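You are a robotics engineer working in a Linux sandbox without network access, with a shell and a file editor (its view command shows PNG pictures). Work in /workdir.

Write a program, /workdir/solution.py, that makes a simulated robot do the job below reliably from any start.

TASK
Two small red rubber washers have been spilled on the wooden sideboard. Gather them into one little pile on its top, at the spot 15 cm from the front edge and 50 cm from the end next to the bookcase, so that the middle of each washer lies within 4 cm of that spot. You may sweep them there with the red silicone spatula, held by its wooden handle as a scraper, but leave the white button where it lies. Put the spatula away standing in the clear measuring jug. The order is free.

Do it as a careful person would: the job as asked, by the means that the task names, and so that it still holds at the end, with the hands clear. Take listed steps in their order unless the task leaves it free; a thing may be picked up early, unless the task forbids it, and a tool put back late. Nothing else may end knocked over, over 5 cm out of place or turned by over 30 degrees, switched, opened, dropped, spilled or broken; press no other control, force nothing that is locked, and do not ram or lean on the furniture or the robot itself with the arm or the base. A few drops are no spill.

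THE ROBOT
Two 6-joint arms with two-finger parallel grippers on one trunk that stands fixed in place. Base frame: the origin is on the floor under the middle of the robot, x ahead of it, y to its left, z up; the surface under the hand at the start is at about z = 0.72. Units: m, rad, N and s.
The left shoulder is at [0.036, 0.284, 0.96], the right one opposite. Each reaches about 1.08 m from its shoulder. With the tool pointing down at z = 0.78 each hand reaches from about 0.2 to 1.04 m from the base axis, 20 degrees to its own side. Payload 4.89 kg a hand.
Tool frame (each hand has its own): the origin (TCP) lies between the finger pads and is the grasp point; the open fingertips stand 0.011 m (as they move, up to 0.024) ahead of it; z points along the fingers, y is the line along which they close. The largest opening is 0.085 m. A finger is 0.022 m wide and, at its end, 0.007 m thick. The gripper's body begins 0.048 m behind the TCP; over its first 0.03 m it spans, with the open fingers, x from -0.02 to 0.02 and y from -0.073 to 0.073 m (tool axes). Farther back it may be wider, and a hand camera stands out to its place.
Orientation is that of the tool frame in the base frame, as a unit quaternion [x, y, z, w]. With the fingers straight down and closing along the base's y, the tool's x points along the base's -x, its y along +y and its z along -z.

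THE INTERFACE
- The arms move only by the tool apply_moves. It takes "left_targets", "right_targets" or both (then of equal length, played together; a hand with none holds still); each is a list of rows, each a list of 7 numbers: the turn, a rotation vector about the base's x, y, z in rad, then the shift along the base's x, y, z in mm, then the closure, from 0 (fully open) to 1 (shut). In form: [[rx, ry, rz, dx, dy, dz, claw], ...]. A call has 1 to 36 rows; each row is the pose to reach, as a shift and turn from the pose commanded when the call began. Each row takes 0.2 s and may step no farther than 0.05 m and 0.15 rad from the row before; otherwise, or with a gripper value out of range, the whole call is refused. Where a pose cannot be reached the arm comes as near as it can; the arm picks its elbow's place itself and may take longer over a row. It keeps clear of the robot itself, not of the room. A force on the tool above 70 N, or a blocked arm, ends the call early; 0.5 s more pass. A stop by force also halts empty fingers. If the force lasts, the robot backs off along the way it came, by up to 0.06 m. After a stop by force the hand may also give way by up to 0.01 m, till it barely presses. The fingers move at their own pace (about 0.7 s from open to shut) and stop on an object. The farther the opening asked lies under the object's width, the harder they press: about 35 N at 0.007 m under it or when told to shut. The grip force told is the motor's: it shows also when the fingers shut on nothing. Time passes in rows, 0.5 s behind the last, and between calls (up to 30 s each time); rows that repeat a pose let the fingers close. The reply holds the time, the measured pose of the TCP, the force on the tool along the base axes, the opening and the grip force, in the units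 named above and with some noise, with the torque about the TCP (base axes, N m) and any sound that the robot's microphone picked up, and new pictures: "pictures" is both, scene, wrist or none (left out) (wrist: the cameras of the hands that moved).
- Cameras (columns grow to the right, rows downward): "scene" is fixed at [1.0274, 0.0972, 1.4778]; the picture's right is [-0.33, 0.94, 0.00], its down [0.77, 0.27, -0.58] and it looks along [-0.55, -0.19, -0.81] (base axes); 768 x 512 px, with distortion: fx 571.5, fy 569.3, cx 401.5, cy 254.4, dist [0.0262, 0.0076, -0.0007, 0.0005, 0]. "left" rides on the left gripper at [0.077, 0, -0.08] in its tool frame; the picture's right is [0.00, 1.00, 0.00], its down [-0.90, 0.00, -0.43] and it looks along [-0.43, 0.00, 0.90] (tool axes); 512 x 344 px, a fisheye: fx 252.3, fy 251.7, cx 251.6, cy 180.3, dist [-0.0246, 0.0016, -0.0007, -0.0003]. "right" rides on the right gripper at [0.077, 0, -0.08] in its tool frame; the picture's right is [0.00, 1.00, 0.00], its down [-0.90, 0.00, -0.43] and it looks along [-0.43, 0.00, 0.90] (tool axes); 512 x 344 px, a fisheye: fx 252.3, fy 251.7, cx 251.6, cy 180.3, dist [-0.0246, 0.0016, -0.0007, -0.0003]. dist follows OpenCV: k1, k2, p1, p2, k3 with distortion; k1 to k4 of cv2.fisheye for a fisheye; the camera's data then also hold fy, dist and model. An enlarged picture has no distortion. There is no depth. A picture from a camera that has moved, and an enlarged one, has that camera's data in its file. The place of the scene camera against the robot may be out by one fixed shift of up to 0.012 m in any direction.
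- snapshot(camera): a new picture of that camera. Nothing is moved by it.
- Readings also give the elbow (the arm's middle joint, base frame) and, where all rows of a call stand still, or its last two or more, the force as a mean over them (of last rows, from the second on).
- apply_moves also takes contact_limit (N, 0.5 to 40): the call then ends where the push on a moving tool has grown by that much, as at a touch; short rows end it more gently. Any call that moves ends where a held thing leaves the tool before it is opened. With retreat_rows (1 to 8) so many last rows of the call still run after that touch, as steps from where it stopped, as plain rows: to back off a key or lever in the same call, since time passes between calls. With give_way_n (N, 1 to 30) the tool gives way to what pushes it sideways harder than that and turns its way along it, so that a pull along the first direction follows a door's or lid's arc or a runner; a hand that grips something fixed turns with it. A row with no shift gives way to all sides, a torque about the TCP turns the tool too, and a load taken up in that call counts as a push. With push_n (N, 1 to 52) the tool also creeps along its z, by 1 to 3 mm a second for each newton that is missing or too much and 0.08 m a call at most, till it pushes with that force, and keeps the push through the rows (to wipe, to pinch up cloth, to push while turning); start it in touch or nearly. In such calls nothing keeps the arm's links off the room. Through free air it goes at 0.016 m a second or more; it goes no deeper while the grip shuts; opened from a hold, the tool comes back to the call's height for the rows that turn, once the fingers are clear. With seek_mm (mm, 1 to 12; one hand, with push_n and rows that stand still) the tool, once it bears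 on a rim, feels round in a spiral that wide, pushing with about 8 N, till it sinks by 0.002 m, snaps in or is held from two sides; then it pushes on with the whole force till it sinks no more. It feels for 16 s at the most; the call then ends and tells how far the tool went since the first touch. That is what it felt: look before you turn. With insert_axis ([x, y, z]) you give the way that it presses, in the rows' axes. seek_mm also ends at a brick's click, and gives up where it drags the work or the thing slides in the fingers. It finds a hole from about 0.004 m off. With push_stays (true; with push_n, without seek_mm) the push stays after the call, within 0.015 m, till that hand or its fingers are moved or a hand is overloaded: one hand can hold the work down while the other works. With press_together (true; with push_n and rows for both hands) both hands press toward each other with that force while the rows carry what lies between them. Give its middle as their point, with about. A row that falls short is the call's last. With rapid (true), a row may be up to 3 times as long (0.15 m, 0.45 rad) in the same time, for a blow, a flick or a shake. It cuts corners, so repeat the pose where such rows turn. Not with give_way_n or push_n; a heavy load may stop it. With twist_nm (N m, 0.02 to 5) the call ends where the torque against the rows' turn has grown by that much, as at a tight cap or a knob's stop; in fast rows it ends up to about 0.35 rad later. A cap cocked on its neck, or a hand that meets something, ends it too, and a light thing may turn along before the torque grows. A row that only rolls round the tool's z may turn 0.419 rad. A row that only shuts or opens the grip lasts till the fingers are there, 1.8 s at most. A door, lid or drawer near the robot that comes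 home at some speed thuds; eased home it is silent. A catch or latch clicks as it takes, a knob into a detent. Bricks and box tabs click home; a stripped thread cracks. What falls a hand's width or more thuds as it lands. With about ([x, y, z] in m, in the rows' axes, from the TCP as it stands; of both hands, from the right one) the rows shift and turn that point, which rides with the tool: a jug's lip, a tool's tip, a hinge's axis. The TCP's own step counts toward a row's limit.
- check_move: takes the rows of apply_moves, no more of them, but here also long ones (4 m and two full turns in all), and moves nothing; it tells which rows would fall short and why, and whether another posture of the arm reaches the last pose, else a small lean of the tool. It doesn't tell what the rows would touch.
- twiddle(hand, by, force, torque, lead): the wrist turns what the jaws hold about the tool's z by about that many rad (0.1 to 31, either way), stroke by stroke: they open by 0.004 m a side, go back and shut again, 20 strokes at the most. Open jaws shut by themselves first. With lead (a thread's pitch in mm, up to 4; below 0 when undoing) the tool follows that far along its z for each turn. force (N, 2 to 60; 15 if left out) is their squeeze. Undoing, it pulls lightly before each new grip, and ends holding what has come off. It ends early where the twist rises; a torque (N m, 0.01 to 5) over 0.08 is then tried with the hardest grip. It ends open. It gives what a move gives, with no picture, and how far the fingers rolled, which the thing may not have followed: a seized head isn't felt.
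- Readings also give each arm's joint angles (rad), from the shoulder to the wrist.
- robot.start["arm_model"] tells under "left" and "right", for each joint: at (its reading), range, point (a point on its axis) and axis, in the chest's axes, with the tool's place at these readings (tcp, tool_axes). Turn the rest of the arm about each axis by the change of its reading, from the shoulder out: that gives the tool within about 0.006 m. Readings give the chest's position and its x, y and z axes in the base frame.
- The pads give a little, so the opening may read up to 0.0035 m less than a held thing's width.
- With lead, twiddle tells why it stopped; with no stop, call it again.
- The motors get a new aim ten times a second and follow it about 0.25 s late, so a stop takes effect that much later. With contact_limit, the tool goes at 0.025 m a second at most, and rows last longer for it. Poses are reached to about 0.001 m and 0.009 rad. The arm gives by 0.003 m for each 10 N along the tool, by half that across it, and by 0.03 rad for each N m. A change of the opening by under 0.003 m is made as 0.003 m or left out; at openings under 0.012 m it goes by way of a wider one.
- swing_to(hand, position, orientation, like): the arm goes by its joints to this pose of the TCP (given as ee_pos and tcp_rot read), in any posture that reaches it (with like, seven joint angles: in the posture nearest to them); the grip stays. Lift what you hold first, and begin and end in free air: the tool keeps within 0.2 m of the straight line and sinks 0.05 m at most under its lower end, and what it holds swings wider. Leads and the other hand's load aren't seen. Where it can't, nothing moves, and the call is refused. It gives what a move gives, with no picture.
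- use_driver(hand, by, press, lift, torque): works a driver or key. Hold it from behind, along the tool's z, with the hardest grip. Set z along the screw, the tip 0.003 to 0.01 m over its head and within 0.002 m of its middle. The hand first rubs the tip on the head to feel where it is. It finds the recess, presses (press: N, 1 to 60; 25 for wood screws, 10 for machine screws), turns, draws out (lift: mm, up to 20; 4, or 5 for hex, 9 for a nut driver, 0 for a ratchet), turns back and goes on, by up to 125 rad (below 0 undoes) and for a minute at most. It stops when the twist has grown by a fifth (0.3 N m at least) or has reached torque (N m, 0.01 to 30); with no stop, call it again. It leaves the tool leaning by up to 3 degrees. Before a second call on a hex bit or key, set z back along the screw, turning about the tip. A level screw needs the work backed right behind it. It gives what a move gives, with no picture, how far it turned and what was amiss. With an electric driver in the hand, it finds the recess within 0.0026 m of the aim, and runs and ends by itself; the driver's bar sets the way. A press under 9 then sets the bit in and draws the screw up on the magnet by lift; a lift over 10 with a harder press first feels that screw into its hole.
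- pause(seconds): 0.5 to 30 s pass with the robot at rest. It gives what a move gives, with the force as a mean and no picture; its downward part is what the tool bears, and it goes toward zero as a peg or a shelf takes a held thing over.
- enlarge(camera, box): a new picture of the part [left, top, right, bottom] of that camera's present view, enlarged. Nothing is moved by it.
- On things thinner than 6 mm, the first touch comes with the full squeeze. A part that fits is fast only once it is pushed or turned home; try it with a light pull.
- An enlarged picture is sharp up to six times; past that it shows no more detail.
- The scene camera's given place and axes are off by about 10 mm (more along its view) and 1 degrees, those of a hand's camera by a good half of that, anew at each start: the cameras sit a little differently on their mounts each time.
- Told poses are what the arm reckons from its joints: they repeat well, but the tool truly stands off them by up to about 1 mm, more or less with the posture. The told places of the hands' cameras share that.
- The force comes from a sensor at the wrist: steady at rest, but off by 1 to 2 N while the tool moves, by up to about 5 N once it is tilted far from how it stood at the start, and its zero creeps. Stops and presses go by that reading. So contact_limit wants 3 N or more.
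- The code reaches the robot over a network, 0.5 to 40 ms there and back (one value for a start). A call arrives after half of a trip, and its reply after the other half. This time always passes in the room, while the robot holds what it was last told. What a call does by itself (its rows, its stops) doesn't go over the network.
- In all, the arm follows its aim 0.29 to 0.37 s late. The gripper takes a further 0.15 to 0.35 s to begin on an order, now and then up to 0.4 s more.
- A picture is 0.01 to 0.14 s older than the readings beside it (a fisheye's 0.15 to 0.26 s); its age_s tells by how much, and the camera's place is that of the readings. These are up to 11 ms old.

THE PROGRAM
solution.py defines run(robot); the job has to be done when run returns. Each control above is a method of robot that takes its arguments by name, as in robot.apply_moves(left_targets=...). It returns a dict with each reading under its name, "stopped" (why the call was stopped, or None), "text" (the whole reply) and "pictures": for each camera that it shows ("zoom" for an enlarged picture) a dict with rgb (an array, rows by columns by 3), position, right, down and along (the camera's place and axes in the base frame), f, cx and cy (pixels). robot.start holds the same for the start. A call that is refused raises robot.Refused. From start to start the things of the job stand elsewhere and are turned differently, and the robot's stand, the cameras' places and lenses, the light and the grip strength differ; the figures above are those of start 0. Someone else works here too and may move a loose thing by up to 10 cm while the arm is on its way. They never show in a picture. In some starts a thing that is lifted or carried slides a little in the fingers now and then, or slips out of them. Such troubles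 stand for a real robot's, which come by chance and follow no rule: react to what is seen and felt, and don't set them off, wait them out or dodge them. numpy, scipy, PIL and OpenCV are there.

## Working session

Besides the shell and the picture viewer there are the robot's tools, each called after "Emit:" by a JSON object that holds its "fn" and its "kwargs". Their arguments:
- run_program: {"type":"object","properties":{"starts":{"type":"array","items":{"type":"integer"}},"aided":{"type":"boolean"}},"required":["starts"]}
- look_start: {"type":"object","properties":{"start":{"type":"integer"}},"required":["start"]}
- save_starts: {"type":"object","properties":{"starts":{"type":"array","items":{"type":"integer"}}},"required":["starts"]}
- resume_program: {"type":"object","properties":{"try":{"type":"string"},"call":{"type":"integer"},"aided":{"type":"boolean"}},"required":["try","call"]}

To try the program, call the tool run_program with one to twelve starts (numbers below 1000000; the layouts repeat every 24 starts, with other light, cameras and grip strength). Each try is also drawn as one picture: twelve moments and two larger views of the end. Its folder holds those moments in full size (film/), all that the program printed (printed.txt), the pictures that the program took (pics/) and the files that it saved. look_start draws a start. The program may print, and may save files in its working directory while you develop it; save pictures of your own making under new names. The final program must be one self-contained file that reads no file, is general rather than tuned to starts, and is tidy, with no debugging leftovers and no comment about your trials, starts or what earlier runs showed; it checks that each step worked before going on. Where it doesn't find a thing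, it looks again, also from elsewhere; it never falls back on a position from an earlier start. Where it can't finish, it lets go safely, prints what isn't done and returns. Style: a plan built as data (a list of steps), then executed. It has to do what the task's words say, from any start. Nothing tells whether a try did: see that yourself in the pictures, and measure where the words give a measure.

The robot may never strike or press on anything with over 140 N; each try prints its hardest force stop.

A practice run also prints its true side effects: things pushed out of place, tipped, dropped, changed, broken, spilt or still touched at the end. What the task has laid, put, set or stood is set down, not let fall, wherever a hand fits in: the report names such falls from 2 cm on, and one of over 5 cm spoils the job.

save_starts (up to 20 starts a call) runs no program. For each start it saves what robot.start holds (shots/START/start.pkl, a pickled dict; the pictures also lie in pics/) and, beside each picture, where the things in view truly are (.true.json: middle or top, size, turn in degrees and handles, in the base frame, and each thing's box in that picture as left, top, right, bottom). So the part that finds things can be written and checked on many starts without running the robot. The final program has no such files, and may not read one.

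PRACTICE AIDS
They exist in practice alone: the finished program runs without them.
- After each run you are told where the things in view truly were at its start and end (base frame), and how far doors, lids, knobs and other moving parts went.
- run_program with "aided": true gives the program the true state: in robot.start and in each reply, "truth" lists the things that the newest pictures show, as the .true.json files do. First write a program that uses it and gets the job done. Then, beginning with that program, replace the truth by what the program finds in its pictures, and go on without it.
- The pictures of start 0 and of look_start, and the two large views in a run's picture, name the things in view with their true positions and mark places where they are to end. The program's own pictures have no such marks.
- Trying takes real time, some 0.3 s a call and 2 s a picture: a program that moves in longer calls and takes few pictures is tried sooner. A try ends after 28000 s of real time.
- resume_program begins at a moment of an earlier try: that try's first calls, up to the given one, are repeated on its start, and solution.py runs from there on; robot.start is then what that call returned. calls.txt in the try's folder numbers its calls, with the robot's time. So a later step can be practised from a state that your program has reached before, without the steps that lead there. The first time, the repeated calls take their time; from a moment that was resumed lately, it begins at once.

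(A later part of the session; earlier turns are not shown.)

View /tmp/m0.png

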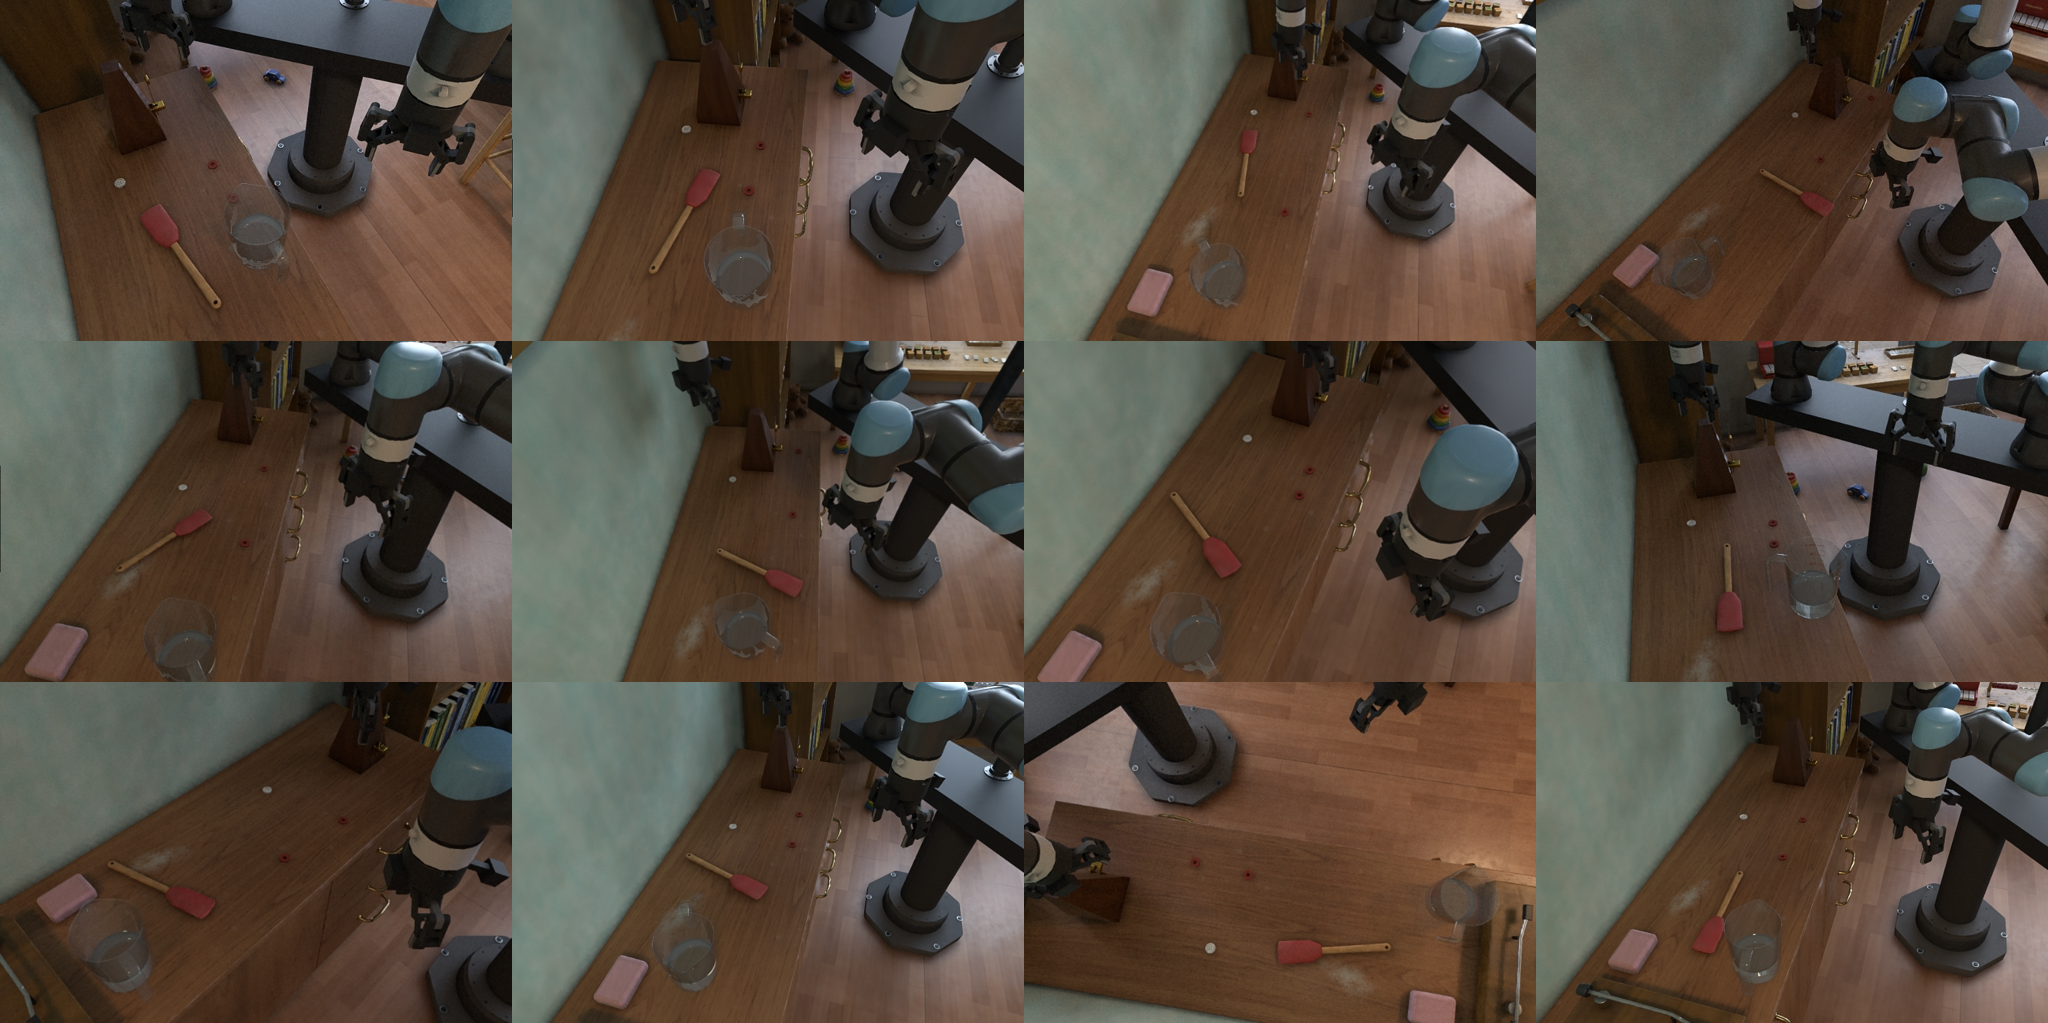

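View /tmp/m1.png

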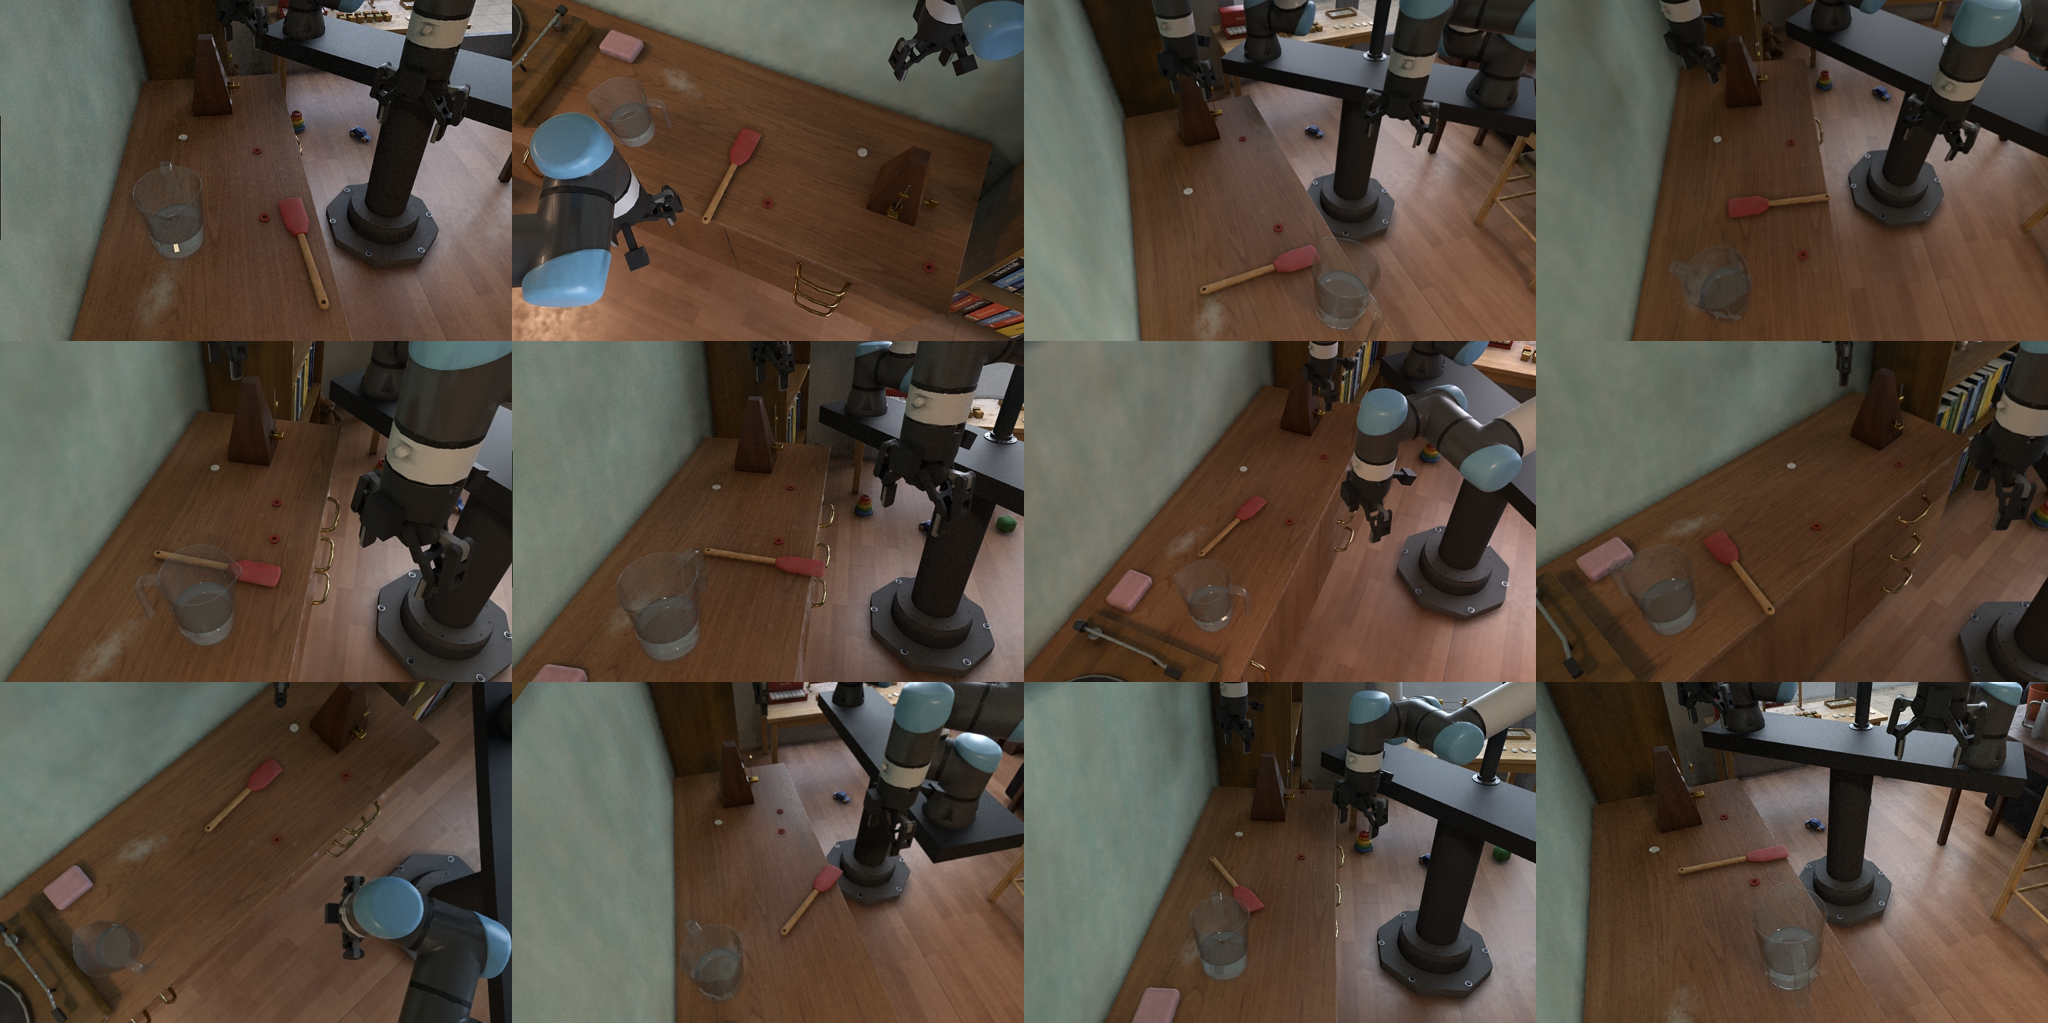

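```bash
cd /workdir; cat > solution.py <<'E'
import numpy as np, os, sys, pickle
def proj(c,p):
    d=np.array(p)-c['position']; z=d@c['along']
    return c['cx']+c['f']*(d@c['right'])/z, c['cy']+c['f']*(d@c['down'])/z
def run(robot):
    print(os.getcwd(), sys.version, dir(robot))
    c=robot.start['pictures']['scene']
    print(robot.start['truth'])
    T={t['name']:t for t in robot.start['truth']} if isinstance(robot.start['truth'],list) else None
    out=[]
    for p,h in [((0.798,-0.167,0.726),90),((0.73,-0.022,0.78),90),((0.6,-0.16,0.72),48),((0.53,-0.417,0.82),90),((0.3,-0.44,0.72),70)]:
        u,v=proj(c,p)
        box=[int(max(0,u-1.5*h)),int(max(0,v-h)),int(min(768,u+1.5*h)),int(min(512,v+h))]
        r=robot.enlarge(camera='scene',box=box)
        print(box,r['text'],{k:(v if k!='rgb' else v.shape) for k,v in r['pictures']['zoom'].items()})
        out.append(r)
    r=robot.enlarge(camera='left',box=[150,150,450,344]); print({k:(v if k!='rgb' else v.shape) for k,v in r['pictures']['zoom'].items()})
    r=robot.check_move(left_targets=[[0,0,0,400,0,-200,0]]); print(r)
    r=robot.apply_moves(left_targets=[[0,0,0,0,0,10*i,0] for i in range(1,6)]); print({k:v for k,v in r.items() if k not in('truth',)})
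E
```

```text
(no output)
```

Emit:
{"fn": "run_program", "kwargs": {"starts": [0], "aided": true}}

```text
start 0: the program ran to its end; ended at 2 s after 8 calls; force stops 0; side effects: none; picture: runs/004_start0/film.png
truly, at the start (base frame, m): tap washer middle [0.567, -0.197, 0.722], turned -36.0 degrees; teak sideboard top top [0.971, 0.019, 0.72], turned -135.0 degrees; tap washer middle [0.638, -0.115, 0.722], turned -48.0 degrees; silicone spatula middle [0.798, -0.167, 0.726], turned -122.0 degrees; water jug top [0.73, -0.022, 0.724], turned 47.0 degrees; metronome rod middle [0.486, -0.373, 0.855], turned to 0.0 degrees (shut -32.0, open 32.0); metronome catch middle [0.481, -0.368, 0.782], slid to 0.0 (shut 0.0, open 0.04); metronome middle [0.53, -0.417, 0.825], turned -135.0 degrees; metronome key middle [0.476, -0.471, 0.75], turned to 0.0 degrees (shut 0.0, open 360.0); measuring jug middle [0.74, -0.011, 0.792], turned 47.0 degrees; coat button middle [0.682, -0.378, 0.722], turned 45.0 degrees; top teak sideboard drawer middle [0.551, -0.306, 0.597], slid to 0.0 (shut 0.0, open 0.338)
truly, at the end (base frame, m): tap washer middle [0.567, -0.197, 0.722], turned -36.0 degrees; teak sideboard top top [0.971, 0.019, 0.72], turned -135.0 degrees; tap washer middle [0.638, -0.115, 0.722], turned -48.0 degrees; silicone spatula middle [0.798, -0.167, 0.726], turned -122.0 degrees; water jug top [0.73, -0.022, 0.724], turned 47.0 degrees; metronome rod middle [0.486, -0.373, 0.855], turned to 0.0 degrees (shut -32.0, open 32.0); metronome catch middle [0.481, -0.368, 0.782], slid to 0.0 (shut 0.0, open 0.04); metronome middle [0.53, -0.417, 0.825], turned -135.0 degrees; metronome key middle [0.476, -0.471, 0.75], turned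 to 0.0 degrees (shut 0.0, open 360.0); coat button middle [0.682, -0.378, 0.722], turned 45.0 degrees; measuring jug middle [0.74, -0.011, 0.792], turned 47.0 degrees; top teak sideboard drawer middle [0.551, -0.306, 0.597], slid to 0.0 (shut 0.0, open 0.338)
truly, parts that move: metronome rod turns from -32 (shut) to 32 (open) degrees: 0 at the start, 0 to 0 on the way, 0 at the end; metronome catch slides from 0 (shut) to 40 (open) mm: 0 at the start, 0 to 0 on the way, 0 at the end; metronome key turns from 0 (shut) to 360 (open) degrees: 0 at the start, 0 to 0 on the way, 0 at the end; top teak sideboard drawer slides from 0 (shut) to 338 (open) mm: 0 at the start, 0 to 0 on the way, 0 at the end
0.417, 0.825], 'size': [0.113, 0.113, 0.21], 'yaw': -135.0, 'tilt': 0, 'foot_top_z': [0.72, 0.93]}, {'name': 'metronome key', 'centre': [0.476, -0.471, 0.75], 'handles': [[0.475, -0.472, 0.75]], 'moves': 'turns', 'axis': [0.71, 0.71, 0.0], 'pivot': [0.491, -0.457, 0.75], 'now': 0.0, 'shut_open': [0.0, 360.0]}, {'name': 'measuring jug', 'centre': [0.74, -0.011, 0.792], 'size': [0.173, 0.12, 0.145], 'yaw': 47.0, 'tilt': 0, 'foot_top_z': [0.72, 0.865], 'handles': [[0.795, 0.048, 0.8]]}, {'name': 'coat button', 'centre': [0.682, -0.378, 0.722], 'size': [0.024, 0.024, 0.004], 'yaw': 45.0, 'tilt': 0, 'foot_top_z': [0.72, 0.724]}, {'name': 'top teak sideboard drawer', 'centre': [0.551, -0.306, 0.597], 'handles': [[0.42, -0.175, 0.615]], 'moves': 'slides', 'axis': [-0.71, 0.71, 0.0], 'now': 0.0, 'shut_open': [0.0, 0.338]}], 'pictures': {}}
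{'stopped': None, 'text': "clock: 1.9\nleft_ee_pos: [0.635, 0.1828, 1.0388]\nleft_tcp_rot: [0.0, 1.0, 0.0, 0.0]\nleft_force: [0.1, -0.1, -0.5]\nleft_wrist_torque: [0.0, 0.0, 0.0]\nleft_grip_width: 0.0853\nleft_grip_force: 0.0\nleft_joint angles: [0.175, 0.297, 0.0, 1.494, 1.792, 1.571, 0.175]\nleft_elbow: [0.181, 0.3921, 1.3659]\nright_ee_pos: [0.4565, -0.3266, 0.9414]\nright_tcp_rot: [0.001, 1.0, 0.0, 0.0]\nright_force: [-0.2, 0.2, 0.3]\nright_wrist_torque: [-0.03, -0.03, 0.01]\nright_grip_width: 0.0853\nright_grip_force: 0.1\nright_joint angles: [-0.103, -0.126, 0.0, 2.227, 2.101, 1.571, -0.101]\nright_elbow: [0.007, -0.408, 1.382]\nleft joints allow a turn about the tool's z of: [3.142, -2.793]\nchest position: [0.0002, 0.0001, 0.96]\nchest axes: [[1.0, 0.0, 0.0], [0.0, 1.0, 0.0], [0.0, 0.0, 1.0]]", 'clock': 1.9, 'left_ee_pos': [0.635, 0.1828, 1.0388], 'left_tcp_rot': [0.0, 1.0, 0.0, 0.0], 'left_force': [0.1, -0.1, -0.5], 'left_wrist_torque': [0.0, 0.0, 0.0], 'left_grip_width': 0.0853, 'left_grip_force': 0.0, 'left_joint angles': [0.175, 0.297, 0.0, 1.494, 1.792, 1.571, 0.175], 'left_elbow': [0.181, 0.3921, 1.3659], 'right_ee_pos': [0.4565, -0.3266, 0.9414], 'right_tcp_rot': [0.001, 1.0, 0.0, 0.0], 'right_force': [-0.2, 0.2, 0.3], 'right_wrist_torque': [-0.03, -0.03, 0.01], 'right_grip_width': 0.0853, 'right_grip_force': 0.1, 'right_joint angles': [-0.103, -0.126, 0.0, 2.227, 2.101, 1.571, -0.101], 'right_elbow': [0.007, -0.408, 1.382], "left joints allow a turn about the tool's z of": [3.142, -2.793], 'chest position': [0.0002, 0.0001, 0.96], 'chest axes': [[1.0, 0.0, 0.0], [0.0, 1.0, 0.0], [0.0, 0.0, 1.0]], 'pictures': {}}
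```

```bash
cd /workdir; ls -R runs/004_start0; cut -c1-900 runs/004_start0/printed.txt | grep -v "^\[{" | head -30; cat runs/004_start0/calls.txt
```

```text
runs/004_start0:
calls.txt
film
film.png
pics
printed.txt
solution.py

runs/004_start0/film:
00_0s.png
01_0s.png
02_0s.png
03_0s.png
04_0s.png
05_0s.png
06_2s.png
07_2s.png
08_2s.png
09_2s.png
10_2s.png
11_2s.png

runs/004_start0/pics:
000_left.json
000_left.png
000_right.json
000_right.png
000_scene.json
000_scene.png
001_zoom.json
001_zoom.png
002_zoom.json
002_zoom.png
003_zoom.json
003_zoom.png
004_zoom.json
004_zoom.png
005_zoom.json
005_zoom.png
006_zoom.json
006_zoom.png
/workdir/runs/004_start0 3.13.15 (main, Aug  5 2026, 12:25:43) [GCC 15.3.0] ['Refused', '__class__', '__copy__', '__deepcopy__', '__delattr__', '__dict__', '__dir__', '__doc__', '__eq__', '__firstlineno__', '__format__', '__ge__', '__getattr__', '__getattribute__', '__getstate__', '__gt__', '__hash__', '__init__', '__init_subclass__', '__le__', '__lt__', '__module__', '__ne__', '__new__', '__reduce__', '__reduce_ex__', '__repr__', '__setattr__', '__sizeof__', '__static_attributes__', '__str__', '__subclasshook__', '__weakref__', '_answer', '_n', 'start']
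[140, 303, 410, 483] 2.84 times; it has an f, cx and cy of its own {'position': array([1.0274, 0.0972, 1.4778]), 'right': array([-0.3281,  0.9446,  0.    ]), 'down': array([ 0.7671,  0.2665, -0.5835]), 'along': array([-0.5512, -0.1915, -0.8121]), 'f': 1625.2, 'cx': 741.7, 'cy': -138.3, 'age_s': 0.093, 'rgb': (512, 768, 3)}
[255, 276, 525, 456] 2.84 times; it has an f, cx and cy of its own {'position': array([1.0274, 0.0972, 1.4778]), 'right': array([-0.3281,  0.9446,  0.    ]), 'down': array([ 0.7671,  0.2665, -0.5835]), 'along': array([-0.5512, -0.1915, -0.8121]), 'f': 1624.5, 'cx': 416.5, 'cy': -61.8, 'age_s': 0.089, 'rgb': (512, 768, 3)}
[264, 235, 408, 331] 5.31 times; it has an f, cx and cy of its own {'position': array([1.0274, 0.0972, 1.4778]), 'right': array([-0.3281,  0.9446,  0.    ]), 'down': array([ 0.7671,  0.2665, -0.5835]), 'along': array([-0.5512, -0.1915, -0.8121]), 'f': 3037.4, 'cx': 731.6, 'cy': 103.4, 'age_s': 0.096, 'rgb': (512, 768, 3)}
[63, 79, 333, 259] 2.84 times; it has an f, cx and cy of its own {'position': array([1.0274, 0.0972, 1.4778]), 'right': array([-0.3281,  0.9446,  0.    ]), 'down': array([ 0.7671,  0.2665, -0.5835]), 'along': array([-0.5512, -0.1915, -0.8121]), 'f': 1623.8, 'cx': 957.5, 'cy': 498.5, 'age_s': 0.093, 'rgb': (512, 768, 3)}
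[159, 52, 369, 192] 3.65 times; it has an f, cx and cy of its own {'position': array([1.0274, 0.0972, 1.4778]), 'right': array([-0.3281,  0.9446,  0.    ]), 'down': array([ 0.7671,  0.2665, -0.5835]), 'along': array([-0.5512, -0.1915, -0.8121]), 'f': 2088.7, 'cx': 884.3, 'cy': 739.4, 'age_s': 0.099, 'rgb': (512, 768, 3)}
{'position': array([0.5575, 0.1833, 1.0687]), 'right': array([ 2.1e-03,  1.0e+00, -7.0e-04]), 'down': array([ 0.9027, -0.0016,  0.4304]), 'along': array([ 0.4304, -0.0015, -0.9027]), 'f': 276.1, 'cx': 142.5, 'cy': 124.9, 'age_s': 0.204, 'rgb': (512, 512, 3)}
{'stopped': None, 'text': 'left hand would fall short: row 1 (row 1: joint 3 at its end (1 is at the shoulder); short by 0.096 m and 0.0 rad; no clear posture reaches the last pose from here)', 'left hand would fall short': 'row 1 (row 1: joint 3 at its end (1 is at the shoulder); short by 0.096 m and 0.0 rad; no clear posture reaches the last pose from here)', 'truth': [{'name': 'tap washer', 'centre': [0.567, -0.197, 0.722], 'size': [0.024, 0.024, 0.004], 'yaw': -36.0, 'tilt': 0, 'foot_top_z': [0.72, 0.724]}, {'name': 'teak sideboard top', 'top': [0.971, 0.019, 0.72], 'size': [1.54, 0.438], 'yaw': -135.0}, {'name': 'tap washer', 'centre': [0.638, -0.115, 0.722], 'size': [0.024, 0.024, 0.004], 'yaw': -48.0, 'tilt': 0, 'foot_top_z': [0.72, 0.724]}, {'name': 'silicone spatula', 'centre': [0.798, -0.167, 0.726], 'size': [0.266, 0.054, 0.013], 'yaw': -122.0, 'tilt': 0, 'foot_top_z': [0.72, 
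{'stopped': None, 'text': "clock: 1.9\nleft_ee_pos: [0.635, 0.1828, 1.0388]\nleft_tcp_rot: [0.0, 1.0, 0.0, 0.0]\nleft_force: [0.1, -0.1, -0.5]\nleft_wrist_torque: [0.0, 0.0, 0.0]\nleft_grip_width: 0.0853\nleft_grip_force: 0.0\nleft_joint angles: [0.175, 0.297, 0.0, 1.494, 1.792, 1.571, 0.175]\nleft_elbow: [0.181, 0.3921, 1.3659]\nright_ee_pos: [0.4565, -0.3266, 0.9414]\nright_tcp_rot: [0.001, 1.0, 0.0, 0.0]\nright_force: [-0.2, 0.2, 0.3]\nright_wrist_torque: [-0.03, -0.03, 0.01]\nright_grip_width: 0.0853\nright_grip_force: 0.1\nright_joint angles: [-0.103, -0.126, 0.0, 2.227, 2.101, 1.571, -0.101]\nright_elbow: [0.007, -0.408, 1.382]\nleft joints allow a turn about the tool's z of: [3.142, -2.793]\nchest position: [0.0002, 0.0001, 0.96]\nchest axes: [[1.0, 0.0, 0.0], [0.0, 1.0, 0.0], [0.0, 0.0, 1.0]]", 'clock': 1.9, 'left_ee_pos': [0.635, 0.1828, 1.0388], 'left_tcp_rot': [0.0, 1.0, 0.0, 
1 0.0 s enlarge
2 0.1 s enlarge
3 0.1 s enlarge
4 0.1 s enlarge
5 0.2 s enlarge
6 0.2 s enlarge
7 0.2 s check_move
8 1.9 s apply_moves
```

View /workdir/runs/004_start0/pics/001_zoom.png

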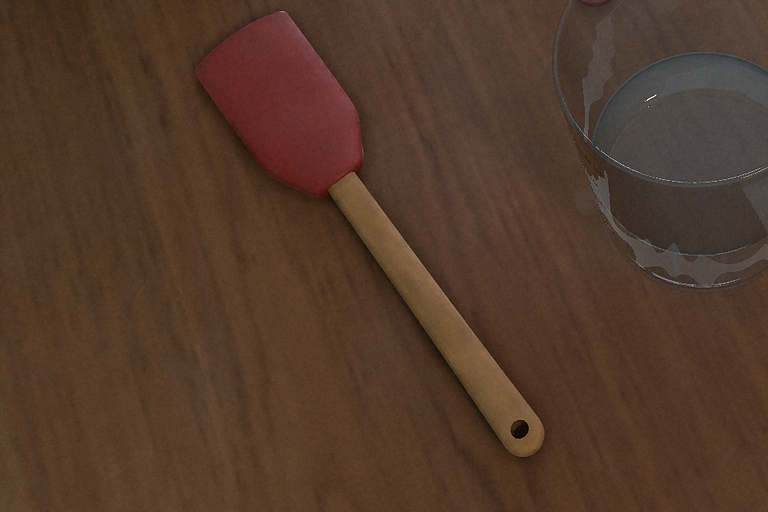

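View /workdir/runs/004_start0/pics/002_zoom.png

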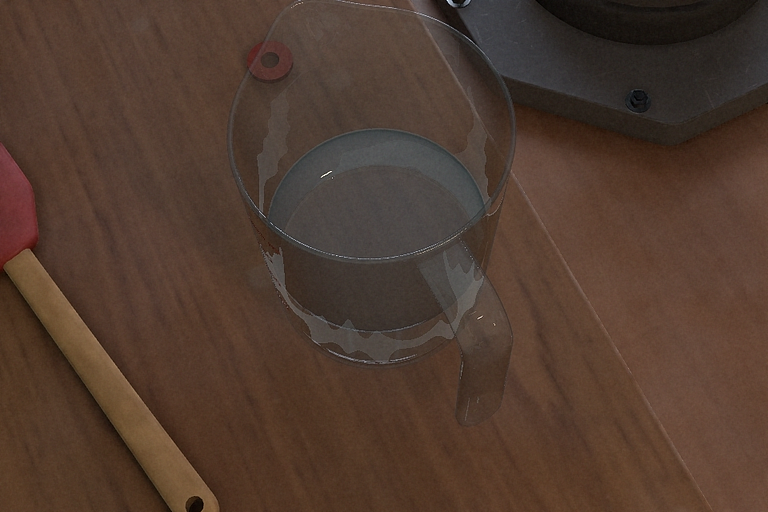

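View /workdir/runs/004_start0/pics/004_zoom.png

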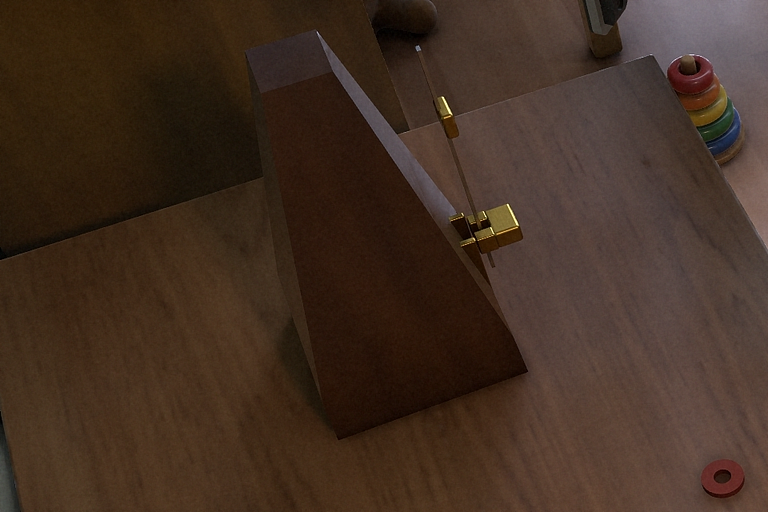

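View /workdir/runs/004_start0/film.png

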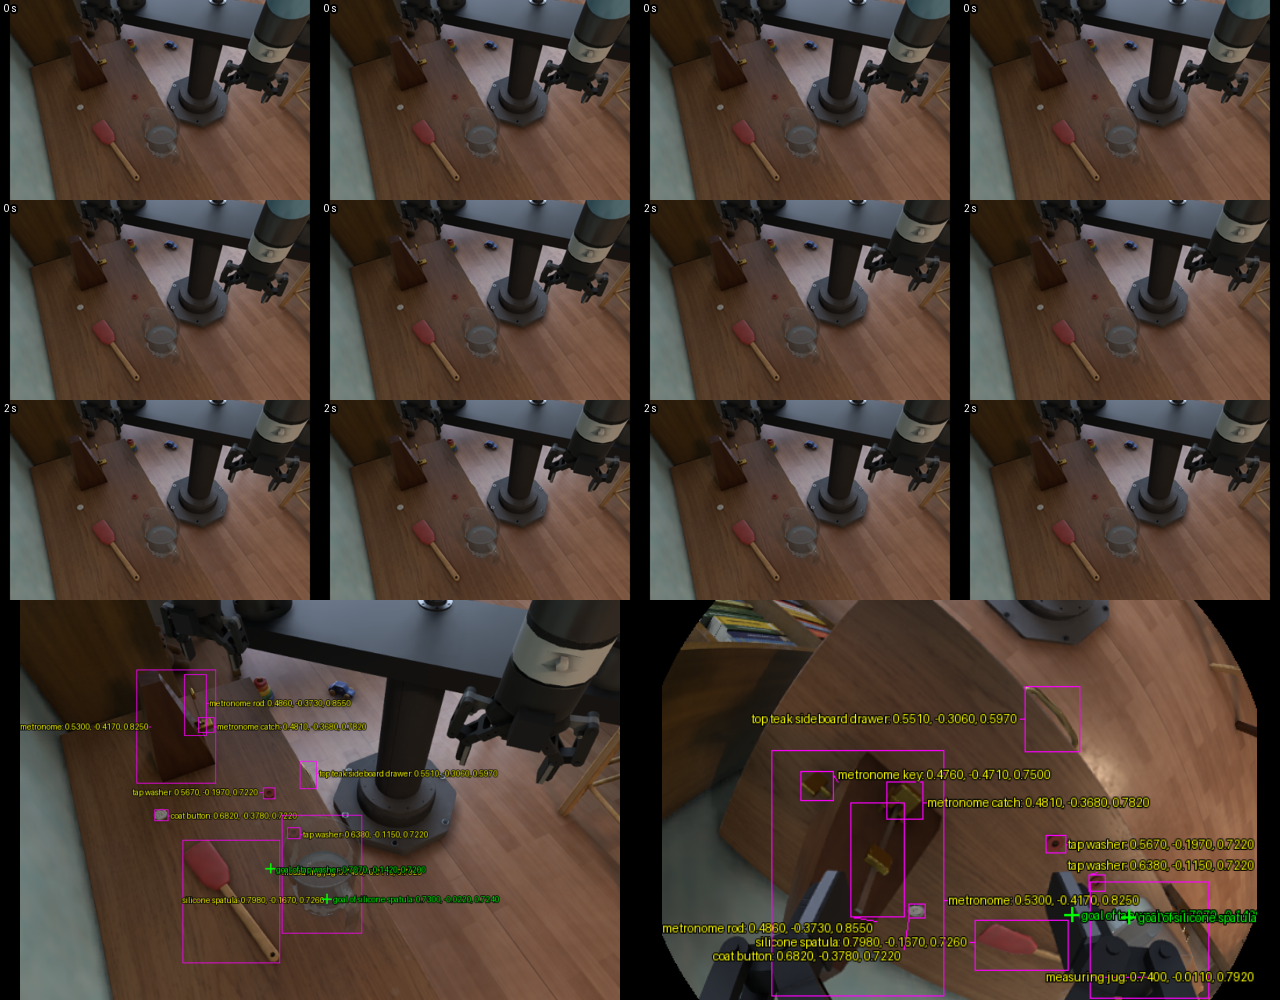

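```bash
cd /workdir
mkdir -p dev; cat > dev/base.py <<'E'
import numpy as np, cv2
from scipy.spatial.transform import Rotation

UP = np.array([0.0, 0.0, 1.0])
def unit(a):
    a = np.asarray(a, float)
    return a / np.linalg.norm(a, axis=-1, keepdims=True)
def pose_of(position, x, z):
    z = unit(z); y = unit(np.cross(z, x))
    T = np.eye(4); T[:3, :3] = np.column_stack([np.cross(y, z), y, z]); T[:3, 3] = position
    return T
class Arm:
    UPPER, FORE, SIDE, WRIST, HAND = 0.425, 0.392, 0.134, 0.100, 0.242
    def __init__(self, name, start):
        self.name = name
        self.base = np.array(start['chest position']) + start['arm_model'][name]['point'][0]
        self.side = -self.SIDE if name == 'left' else self.SIDE
    def frame(self, p, z):
        w = p - self.HAND * z
        d = w - self.base
        r = np.hypot(d[..., 0], d[..., 1])
        ang = np.arctan2(d[..., 1], d[..., 0]) - np.arcsin(np.clip(self.side / r, -1, 1))
        e = np.stack([np.cos(ang), np.sin(ang), 0 * ang], -1)
        n = np.cross(UP, e)
        return w, e, n, unit(np.cross(z, n))
    def roll(self, T):
        z = T[..., :3, 2]; a = self.frame(T[..., :3, 3], z)[3]; x = -T[..., :3, 0]
        return np.arctan2(np.sum(np.cross(a, x) * z, -1), np.sum(a * x, -1))
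    def reach(self, T):
        w, e, n, a = self.frame(T[..., :3, 3], T[..., :3, 2])
        return np.linalg.norm(w - self.WRIST * a - self.side * n - self.base, axis=-1)
    def between(self, A, B, s):
        s = np.asarray(s)[:, None]
        p = A[:3, 3] + s * (B[:3, 3] - A[:3, 3]); z = unit(A[:3, 2] + s * (B[:3, 2] - A[:3, 2]))
        r = self.roll(A) + s * (self.roll(B) - self.roll(A))
        a = self.frame(p, z)[3]
        x = -(a * np.cos(r) + np.cross(z, a) * np.sin(r))
        T = np.tile(np.eye(4), (len(s), 1, 1))
        T[:, :3, 0], T[:, :3, 1], T[:, :3, 2], T[:, :3, 3] = x, np.cross(z, x), z, p
        return T
class Rob:
    def __init__(self, robot):
        self.robot = robot; self.last = robot.start
        self.arm = {n: Arm(n, robot.start) for n in ('left', 'right')}
        self.claw = {'left': 0.0, 'right': 0.0}
    def pose(self, h):
        T = np.eye(4); T[:3, :3] = Rotation.from_quat(self.last[h + '_tcp_rot']).as_matrix(); T[:3, 3] = self.last[h + '_ee_pos']
        return T
    def go(self, h, B, step=0.035, hold=2, **kw):
        A = self.pose(h); arm = self.arm[h]
        P = arm.between(A, B, np.linspace(0, 1, 21))
        turn = Rotation.from_matrix(P[1:, :3, :3] @ P[:-1, :3, :3].transpose(0, 2, 1)).magnitude().max() * 20
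        n = int(np.ceil(max(np.linalg.norm(B[:3, 3] - A[:3, 3]) / step, turn / 0.11, 1)))
        P = arm.between(A, B, np.r_[np.arange(1, n + 1) / n, np.ones(hold)])
        for i in range(0, len(P), 24):
            A = self.pose(h); Q = P[i:i + 24]
            rows = np.column_stack([Rotation.from_matrix(Q[:, :3, :3] @ A[:3, :3].T).as_rotvec(), 1000 * (Q[:, :3, 3] - A[:3, 3]), np.full(len(Q), self.claw[h])])
            k = dict(kw)
            if i + 24 < len(P): k.pop('pictures', None)
            self.last = self.robot.apply_moves(**{h + '_targets': rows.tolist()}, **k)
            if self.last['stopped']:
                print('stopped', self.last['stopped']); break
        return self.last
    def grip(self, h, c):
        self.claw[h] = c
        self.last = self.robot.apply_moves(**{h + '_targets': [[0, 0, 0, 0, 0, 0, c]] * 2})
def true_frame(truth):
    t = [t for t in truth if t['name'] == 'teak sideboard top'][0]
    a = np.radians(t['yaw']); U = -np.array([np.cos(a), np.sin(a), 0]); V = np.array([U[1], -U[0], 0])
    return np.array(t['top']) - 0.80 * U - 0.2225 * V, U, V
E
cat > dev/exp_survey.py <<'E'
import pickle
def run(robot):
    R = Rob(robot)
    O, U, V = true_frame(robot.start['truth']) if any(t['name']=='teak sideboard top' for t in robot.start['truth']) else (None,)*3
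    if O is None:
        m=[t for t in robot.start['truth'] if t['name']=='metronome'][0]
        a=np.radians(m['yaw']); U=-np.array([np.cos(a),np.sin(a),0]); V=np.array([U[1],-U[0],0]); O=np.array(m['centre'][:2]+[0.72])-0.18*U-0.219*V
    at = lambda u, v, h: O + u * U + v * V + h * UP
    shots = [('start', robot.start['pictures'], robot.start['truth'])]
    def keep(n, r): shots.append((n, r['pictures'], r.get('truth')))
    for h in ('right', 'left'):
        T = R.pose(h); T[2, 3] = 1.10; R.go(h, T, hold=0)
    def look(h, u, v, hh, yaw, lean=0.0):
        d = np.cos(yaw) * V + np.sin(yaw) * U
        T = pose_of(at(u, v, hh), -d, -UP * np.cos(lean) + d * np.sin(lean))
        print(h, u, v, 'reach %.3f roll %.0f' % (R.arm[h].reach(T), np.degrees(R.arm[h].roll(T))))
        keep(h, R.go(h, T, pictures='wrist'))
    def park(h):
        b = R.arm[h].base
        R.go(h, pose_of(b + [0.35, R.arm[h].side, 0.42], [-1, 0, 0], -UP))
    park('left')
    look('right', 0.20, 0.02, 0.36, 0.0)
    look('right', 0.40, 0.15, 0.36, 1.2)
    park('right')
    keep('scene', robot.snapshot(camera='scene'))
    look('left', 0.85, 0.08, 0.36, 0.0)
    look('left', 0.70, 0.12, 0.34, -1.3)
    look('left', 0.45, 0.02, 0.30, 0.0)
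    look('left', 0.25, 0.10, 0.34, 1.3)
    look('left', 0.18, -0.02, 0.34, -0.3)
    pickle.dump(dict(frame=(O,U,V), shots=shots), open('survey.pkl', 'wb'))
E
cat dev/base.py dev/exp_survey.py > solution.py
```

```text
(no output)
```

Emit:
{"fn": "run_program", "kwargs": {"starts": [0], "aided": true}}

```text
start 0: the program ran to its end; ended at 33 s after 12 calls; force stops 0; side effects: none; picture: runs/005_start0/film.png
truly, at the start (base frame, m): tap washer middle [0.567, -0.197, 0.722], turned -36.0 degrees; teak sideboard top top [0.971, 0.019, 0.72], turned -135.0 degrees; tap washer middle [0.638, -0.115, 0.722], turned -48.0 degrees; silicone spatula middle [0.798, -0.167, 0.726], turned -122.0 degrees; water jug top [0.73, -0.022, 0.724], turned 47.0 degrees; metronome rod middle [0.486, -0.373, 0.855], turned to 0.0 degrees (shut -32.0, open 32.0); metronome catch middle [0.481, -0.368, 0.782], slid to 0.0 (shut 0.0, open 0.04); metronome middle [0.53, -0.417, 0.825], turned -135.0 degrees; metronome key middle [0.476, -0.471, 0.75], turned to 0.0 degrees (shut 0.0, open 360.0); measuring jug middle [0.74, -0.011, 0.792], turned 47.0 degrees; coat button middle [0.682, -0.378, 0.722], turned 45.0 degrees; top teak sideboard drawer middle [0.551, -0.306, 0.597], slid to 0.0 (shut 0.0, open 0.338)
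truly, at the end (base frame, m): tap washer middle [0.567, -0.197, 0.722], turned -36.0 degrees; teak sideboard top top [0.971, 0.019, 0.72], turned -135.0 degrees; tap washer middle [0.638, -0.115, 0.722], turned -48.0 degrees; silicone spatula middle [0.798, -0.167, 0.726], turned -122.0 degrees; water jug top [0.73, -0.022, 0.724], turned 47.0 degrees; metronome rod middle [0.486, -0.373, 0.855], turned to 0.0 degrees (shut -32.0, open 32.0); metronome catch middle [0.481, -0.368, 0.782], slid to 0.0 (shut 0.0, open 0.04); metronome middle [0.53, -0.417, 0.825], turned -135.0 degrees; metronome key middle [0.476, -0.471, 0.75], turned to 0.0 degrees (shut 0.0, open 360.0); book middle [0.338, -0.687, 1.216], turned -135.0 degrees
truly, parts that move: metronome rod turns from -32 (shut) to 32 (open) degrees: 0 at the start, 0 to 0 on the way, 0 at the end; metronome catch slides from 0 (shut) to 40 (open) mm: 0 at the start, 0 to 0 on the way, 0 at the end; metronome key turns from 0 (shut) to 360 (open) degrees: 0 at the start, 0 to 0 on the way, 0 at the end; top teak sideboard drawer slides from 0 (shut) to 338 (open) mm: 0 at the start, 0 to 0 on the way, 0 at the end
right 0.2 0.02 reach 0.442 roll 49
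right 0.4 0.15 reach 0.616 roll -17
left 0.85 0.08 reach 0.856 roll 36
left 0.7 0.12 reach 0.829 roll 101
left 0.45 0.02 reach 0.683 roll 11
left 0.25 0.1 reach 0.794 roll -78
left 0.18 -0.02 reach 0.708 roll 7
```

```bash
cd /workdir; cat > dev/cam.py <<'E'
import numpy as np, cv2, pickle
def project(c, P):
    d = np.asarray(P, float) - c['position']
    x, y, z = d @ c['right'], d @ c['down'], d @ c['along']
    k = c.get('dist')
    if c.get('model') == 'fisheye':
        r = np.hypot(x, y) + 1e-12; t = np.arctan2(r, z); t2 = t * t
        s = t * (1 + t2 * (k[0] + t2 * (k[1] + t2 * (k[2] + t2 * k[3])))) / r
        a, b = x * s, y * s; ok = t < 1.1
    else:
        ok = z > 0.02; zz = np.where(ok, z, 1); a, b = x / zz, y / zz
        if k is not None:
            r2 = a * a + b * b; s = 1 + r2 * (k[0] + r2 * (k[1] + r2 * k[4]))
            a, b = a * s + 2 * k[2] * a * b + k[3] * (r2 + 2 * a * a), b * s + k[2] * (r2 + 2 * b * b) + 2 * k[3] * a * b
    px = np.stack([c['cx'] + c['f'] * a, c['cy'] + c.get('fy', c['f']) * b], -1)
    px[~ok] = -1000
    return px
def ortho(c, O, U, V, ur=(-0.15, 1.3), vr=(-0.12, 0.55), res=0.002, h=0):
    u = np.arange(*ur, res); v = np.arange(*vr, res)
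    P = O + u[None, :, None] * U + v[:, None, None] * V + [0, 0, h]
    px = project(c, P).astype(np.float32)
    return cv2.remap(c['rgb'], px[..., 0], px[..., 1], cv2.INTER_LINEAR)
E
python3 - <<'E'
import sys; sys.path.insert(0,'/workdir/dev')
from cam import *
from PIL import Image
d=pickle.load(open('/workdir/runs/005_start0/survey.pkl','rb'))
ims=[p['rgb'] for n,ps,t in d['shots'][1:] for k,p in ps.items() if k!='scene']
sc=[p['rgb'] for n,ps,t in d['shots'][1:] for k,p in ps.items() if k=='scene']
ims.append(cv2.resize(sc[0],(512,344)))
Image.fromarray(np.vstack([np.hstack(ims[i:i+3]+[0*ims[0]]*(3-len(ims[i:i+3]))) for i in (0,3,6)])).save('/tmp/a.png')
O,U,V=d['frame']
ims=[ortho(p,O,U,V) for n,ps,t in d['shots'][1:] for k,p in ps.items()]
for im in ims:
    for (u,v) in [(0,0),(0,0.45),(0.5,0),(1.0,0),(0.5,0.45)]:
        cv2.circle(im,(int((u+.15)/.002),int((v+.12)/.002)),2,(0,255,0),-1)
Image.fromarray(np.vstack([np.hstack(ims[i:i+2]) for i in (0,2,4,6)])).save('/tmp/b.png')
E
```

```text
(no output)
```

View /tmp/a.png

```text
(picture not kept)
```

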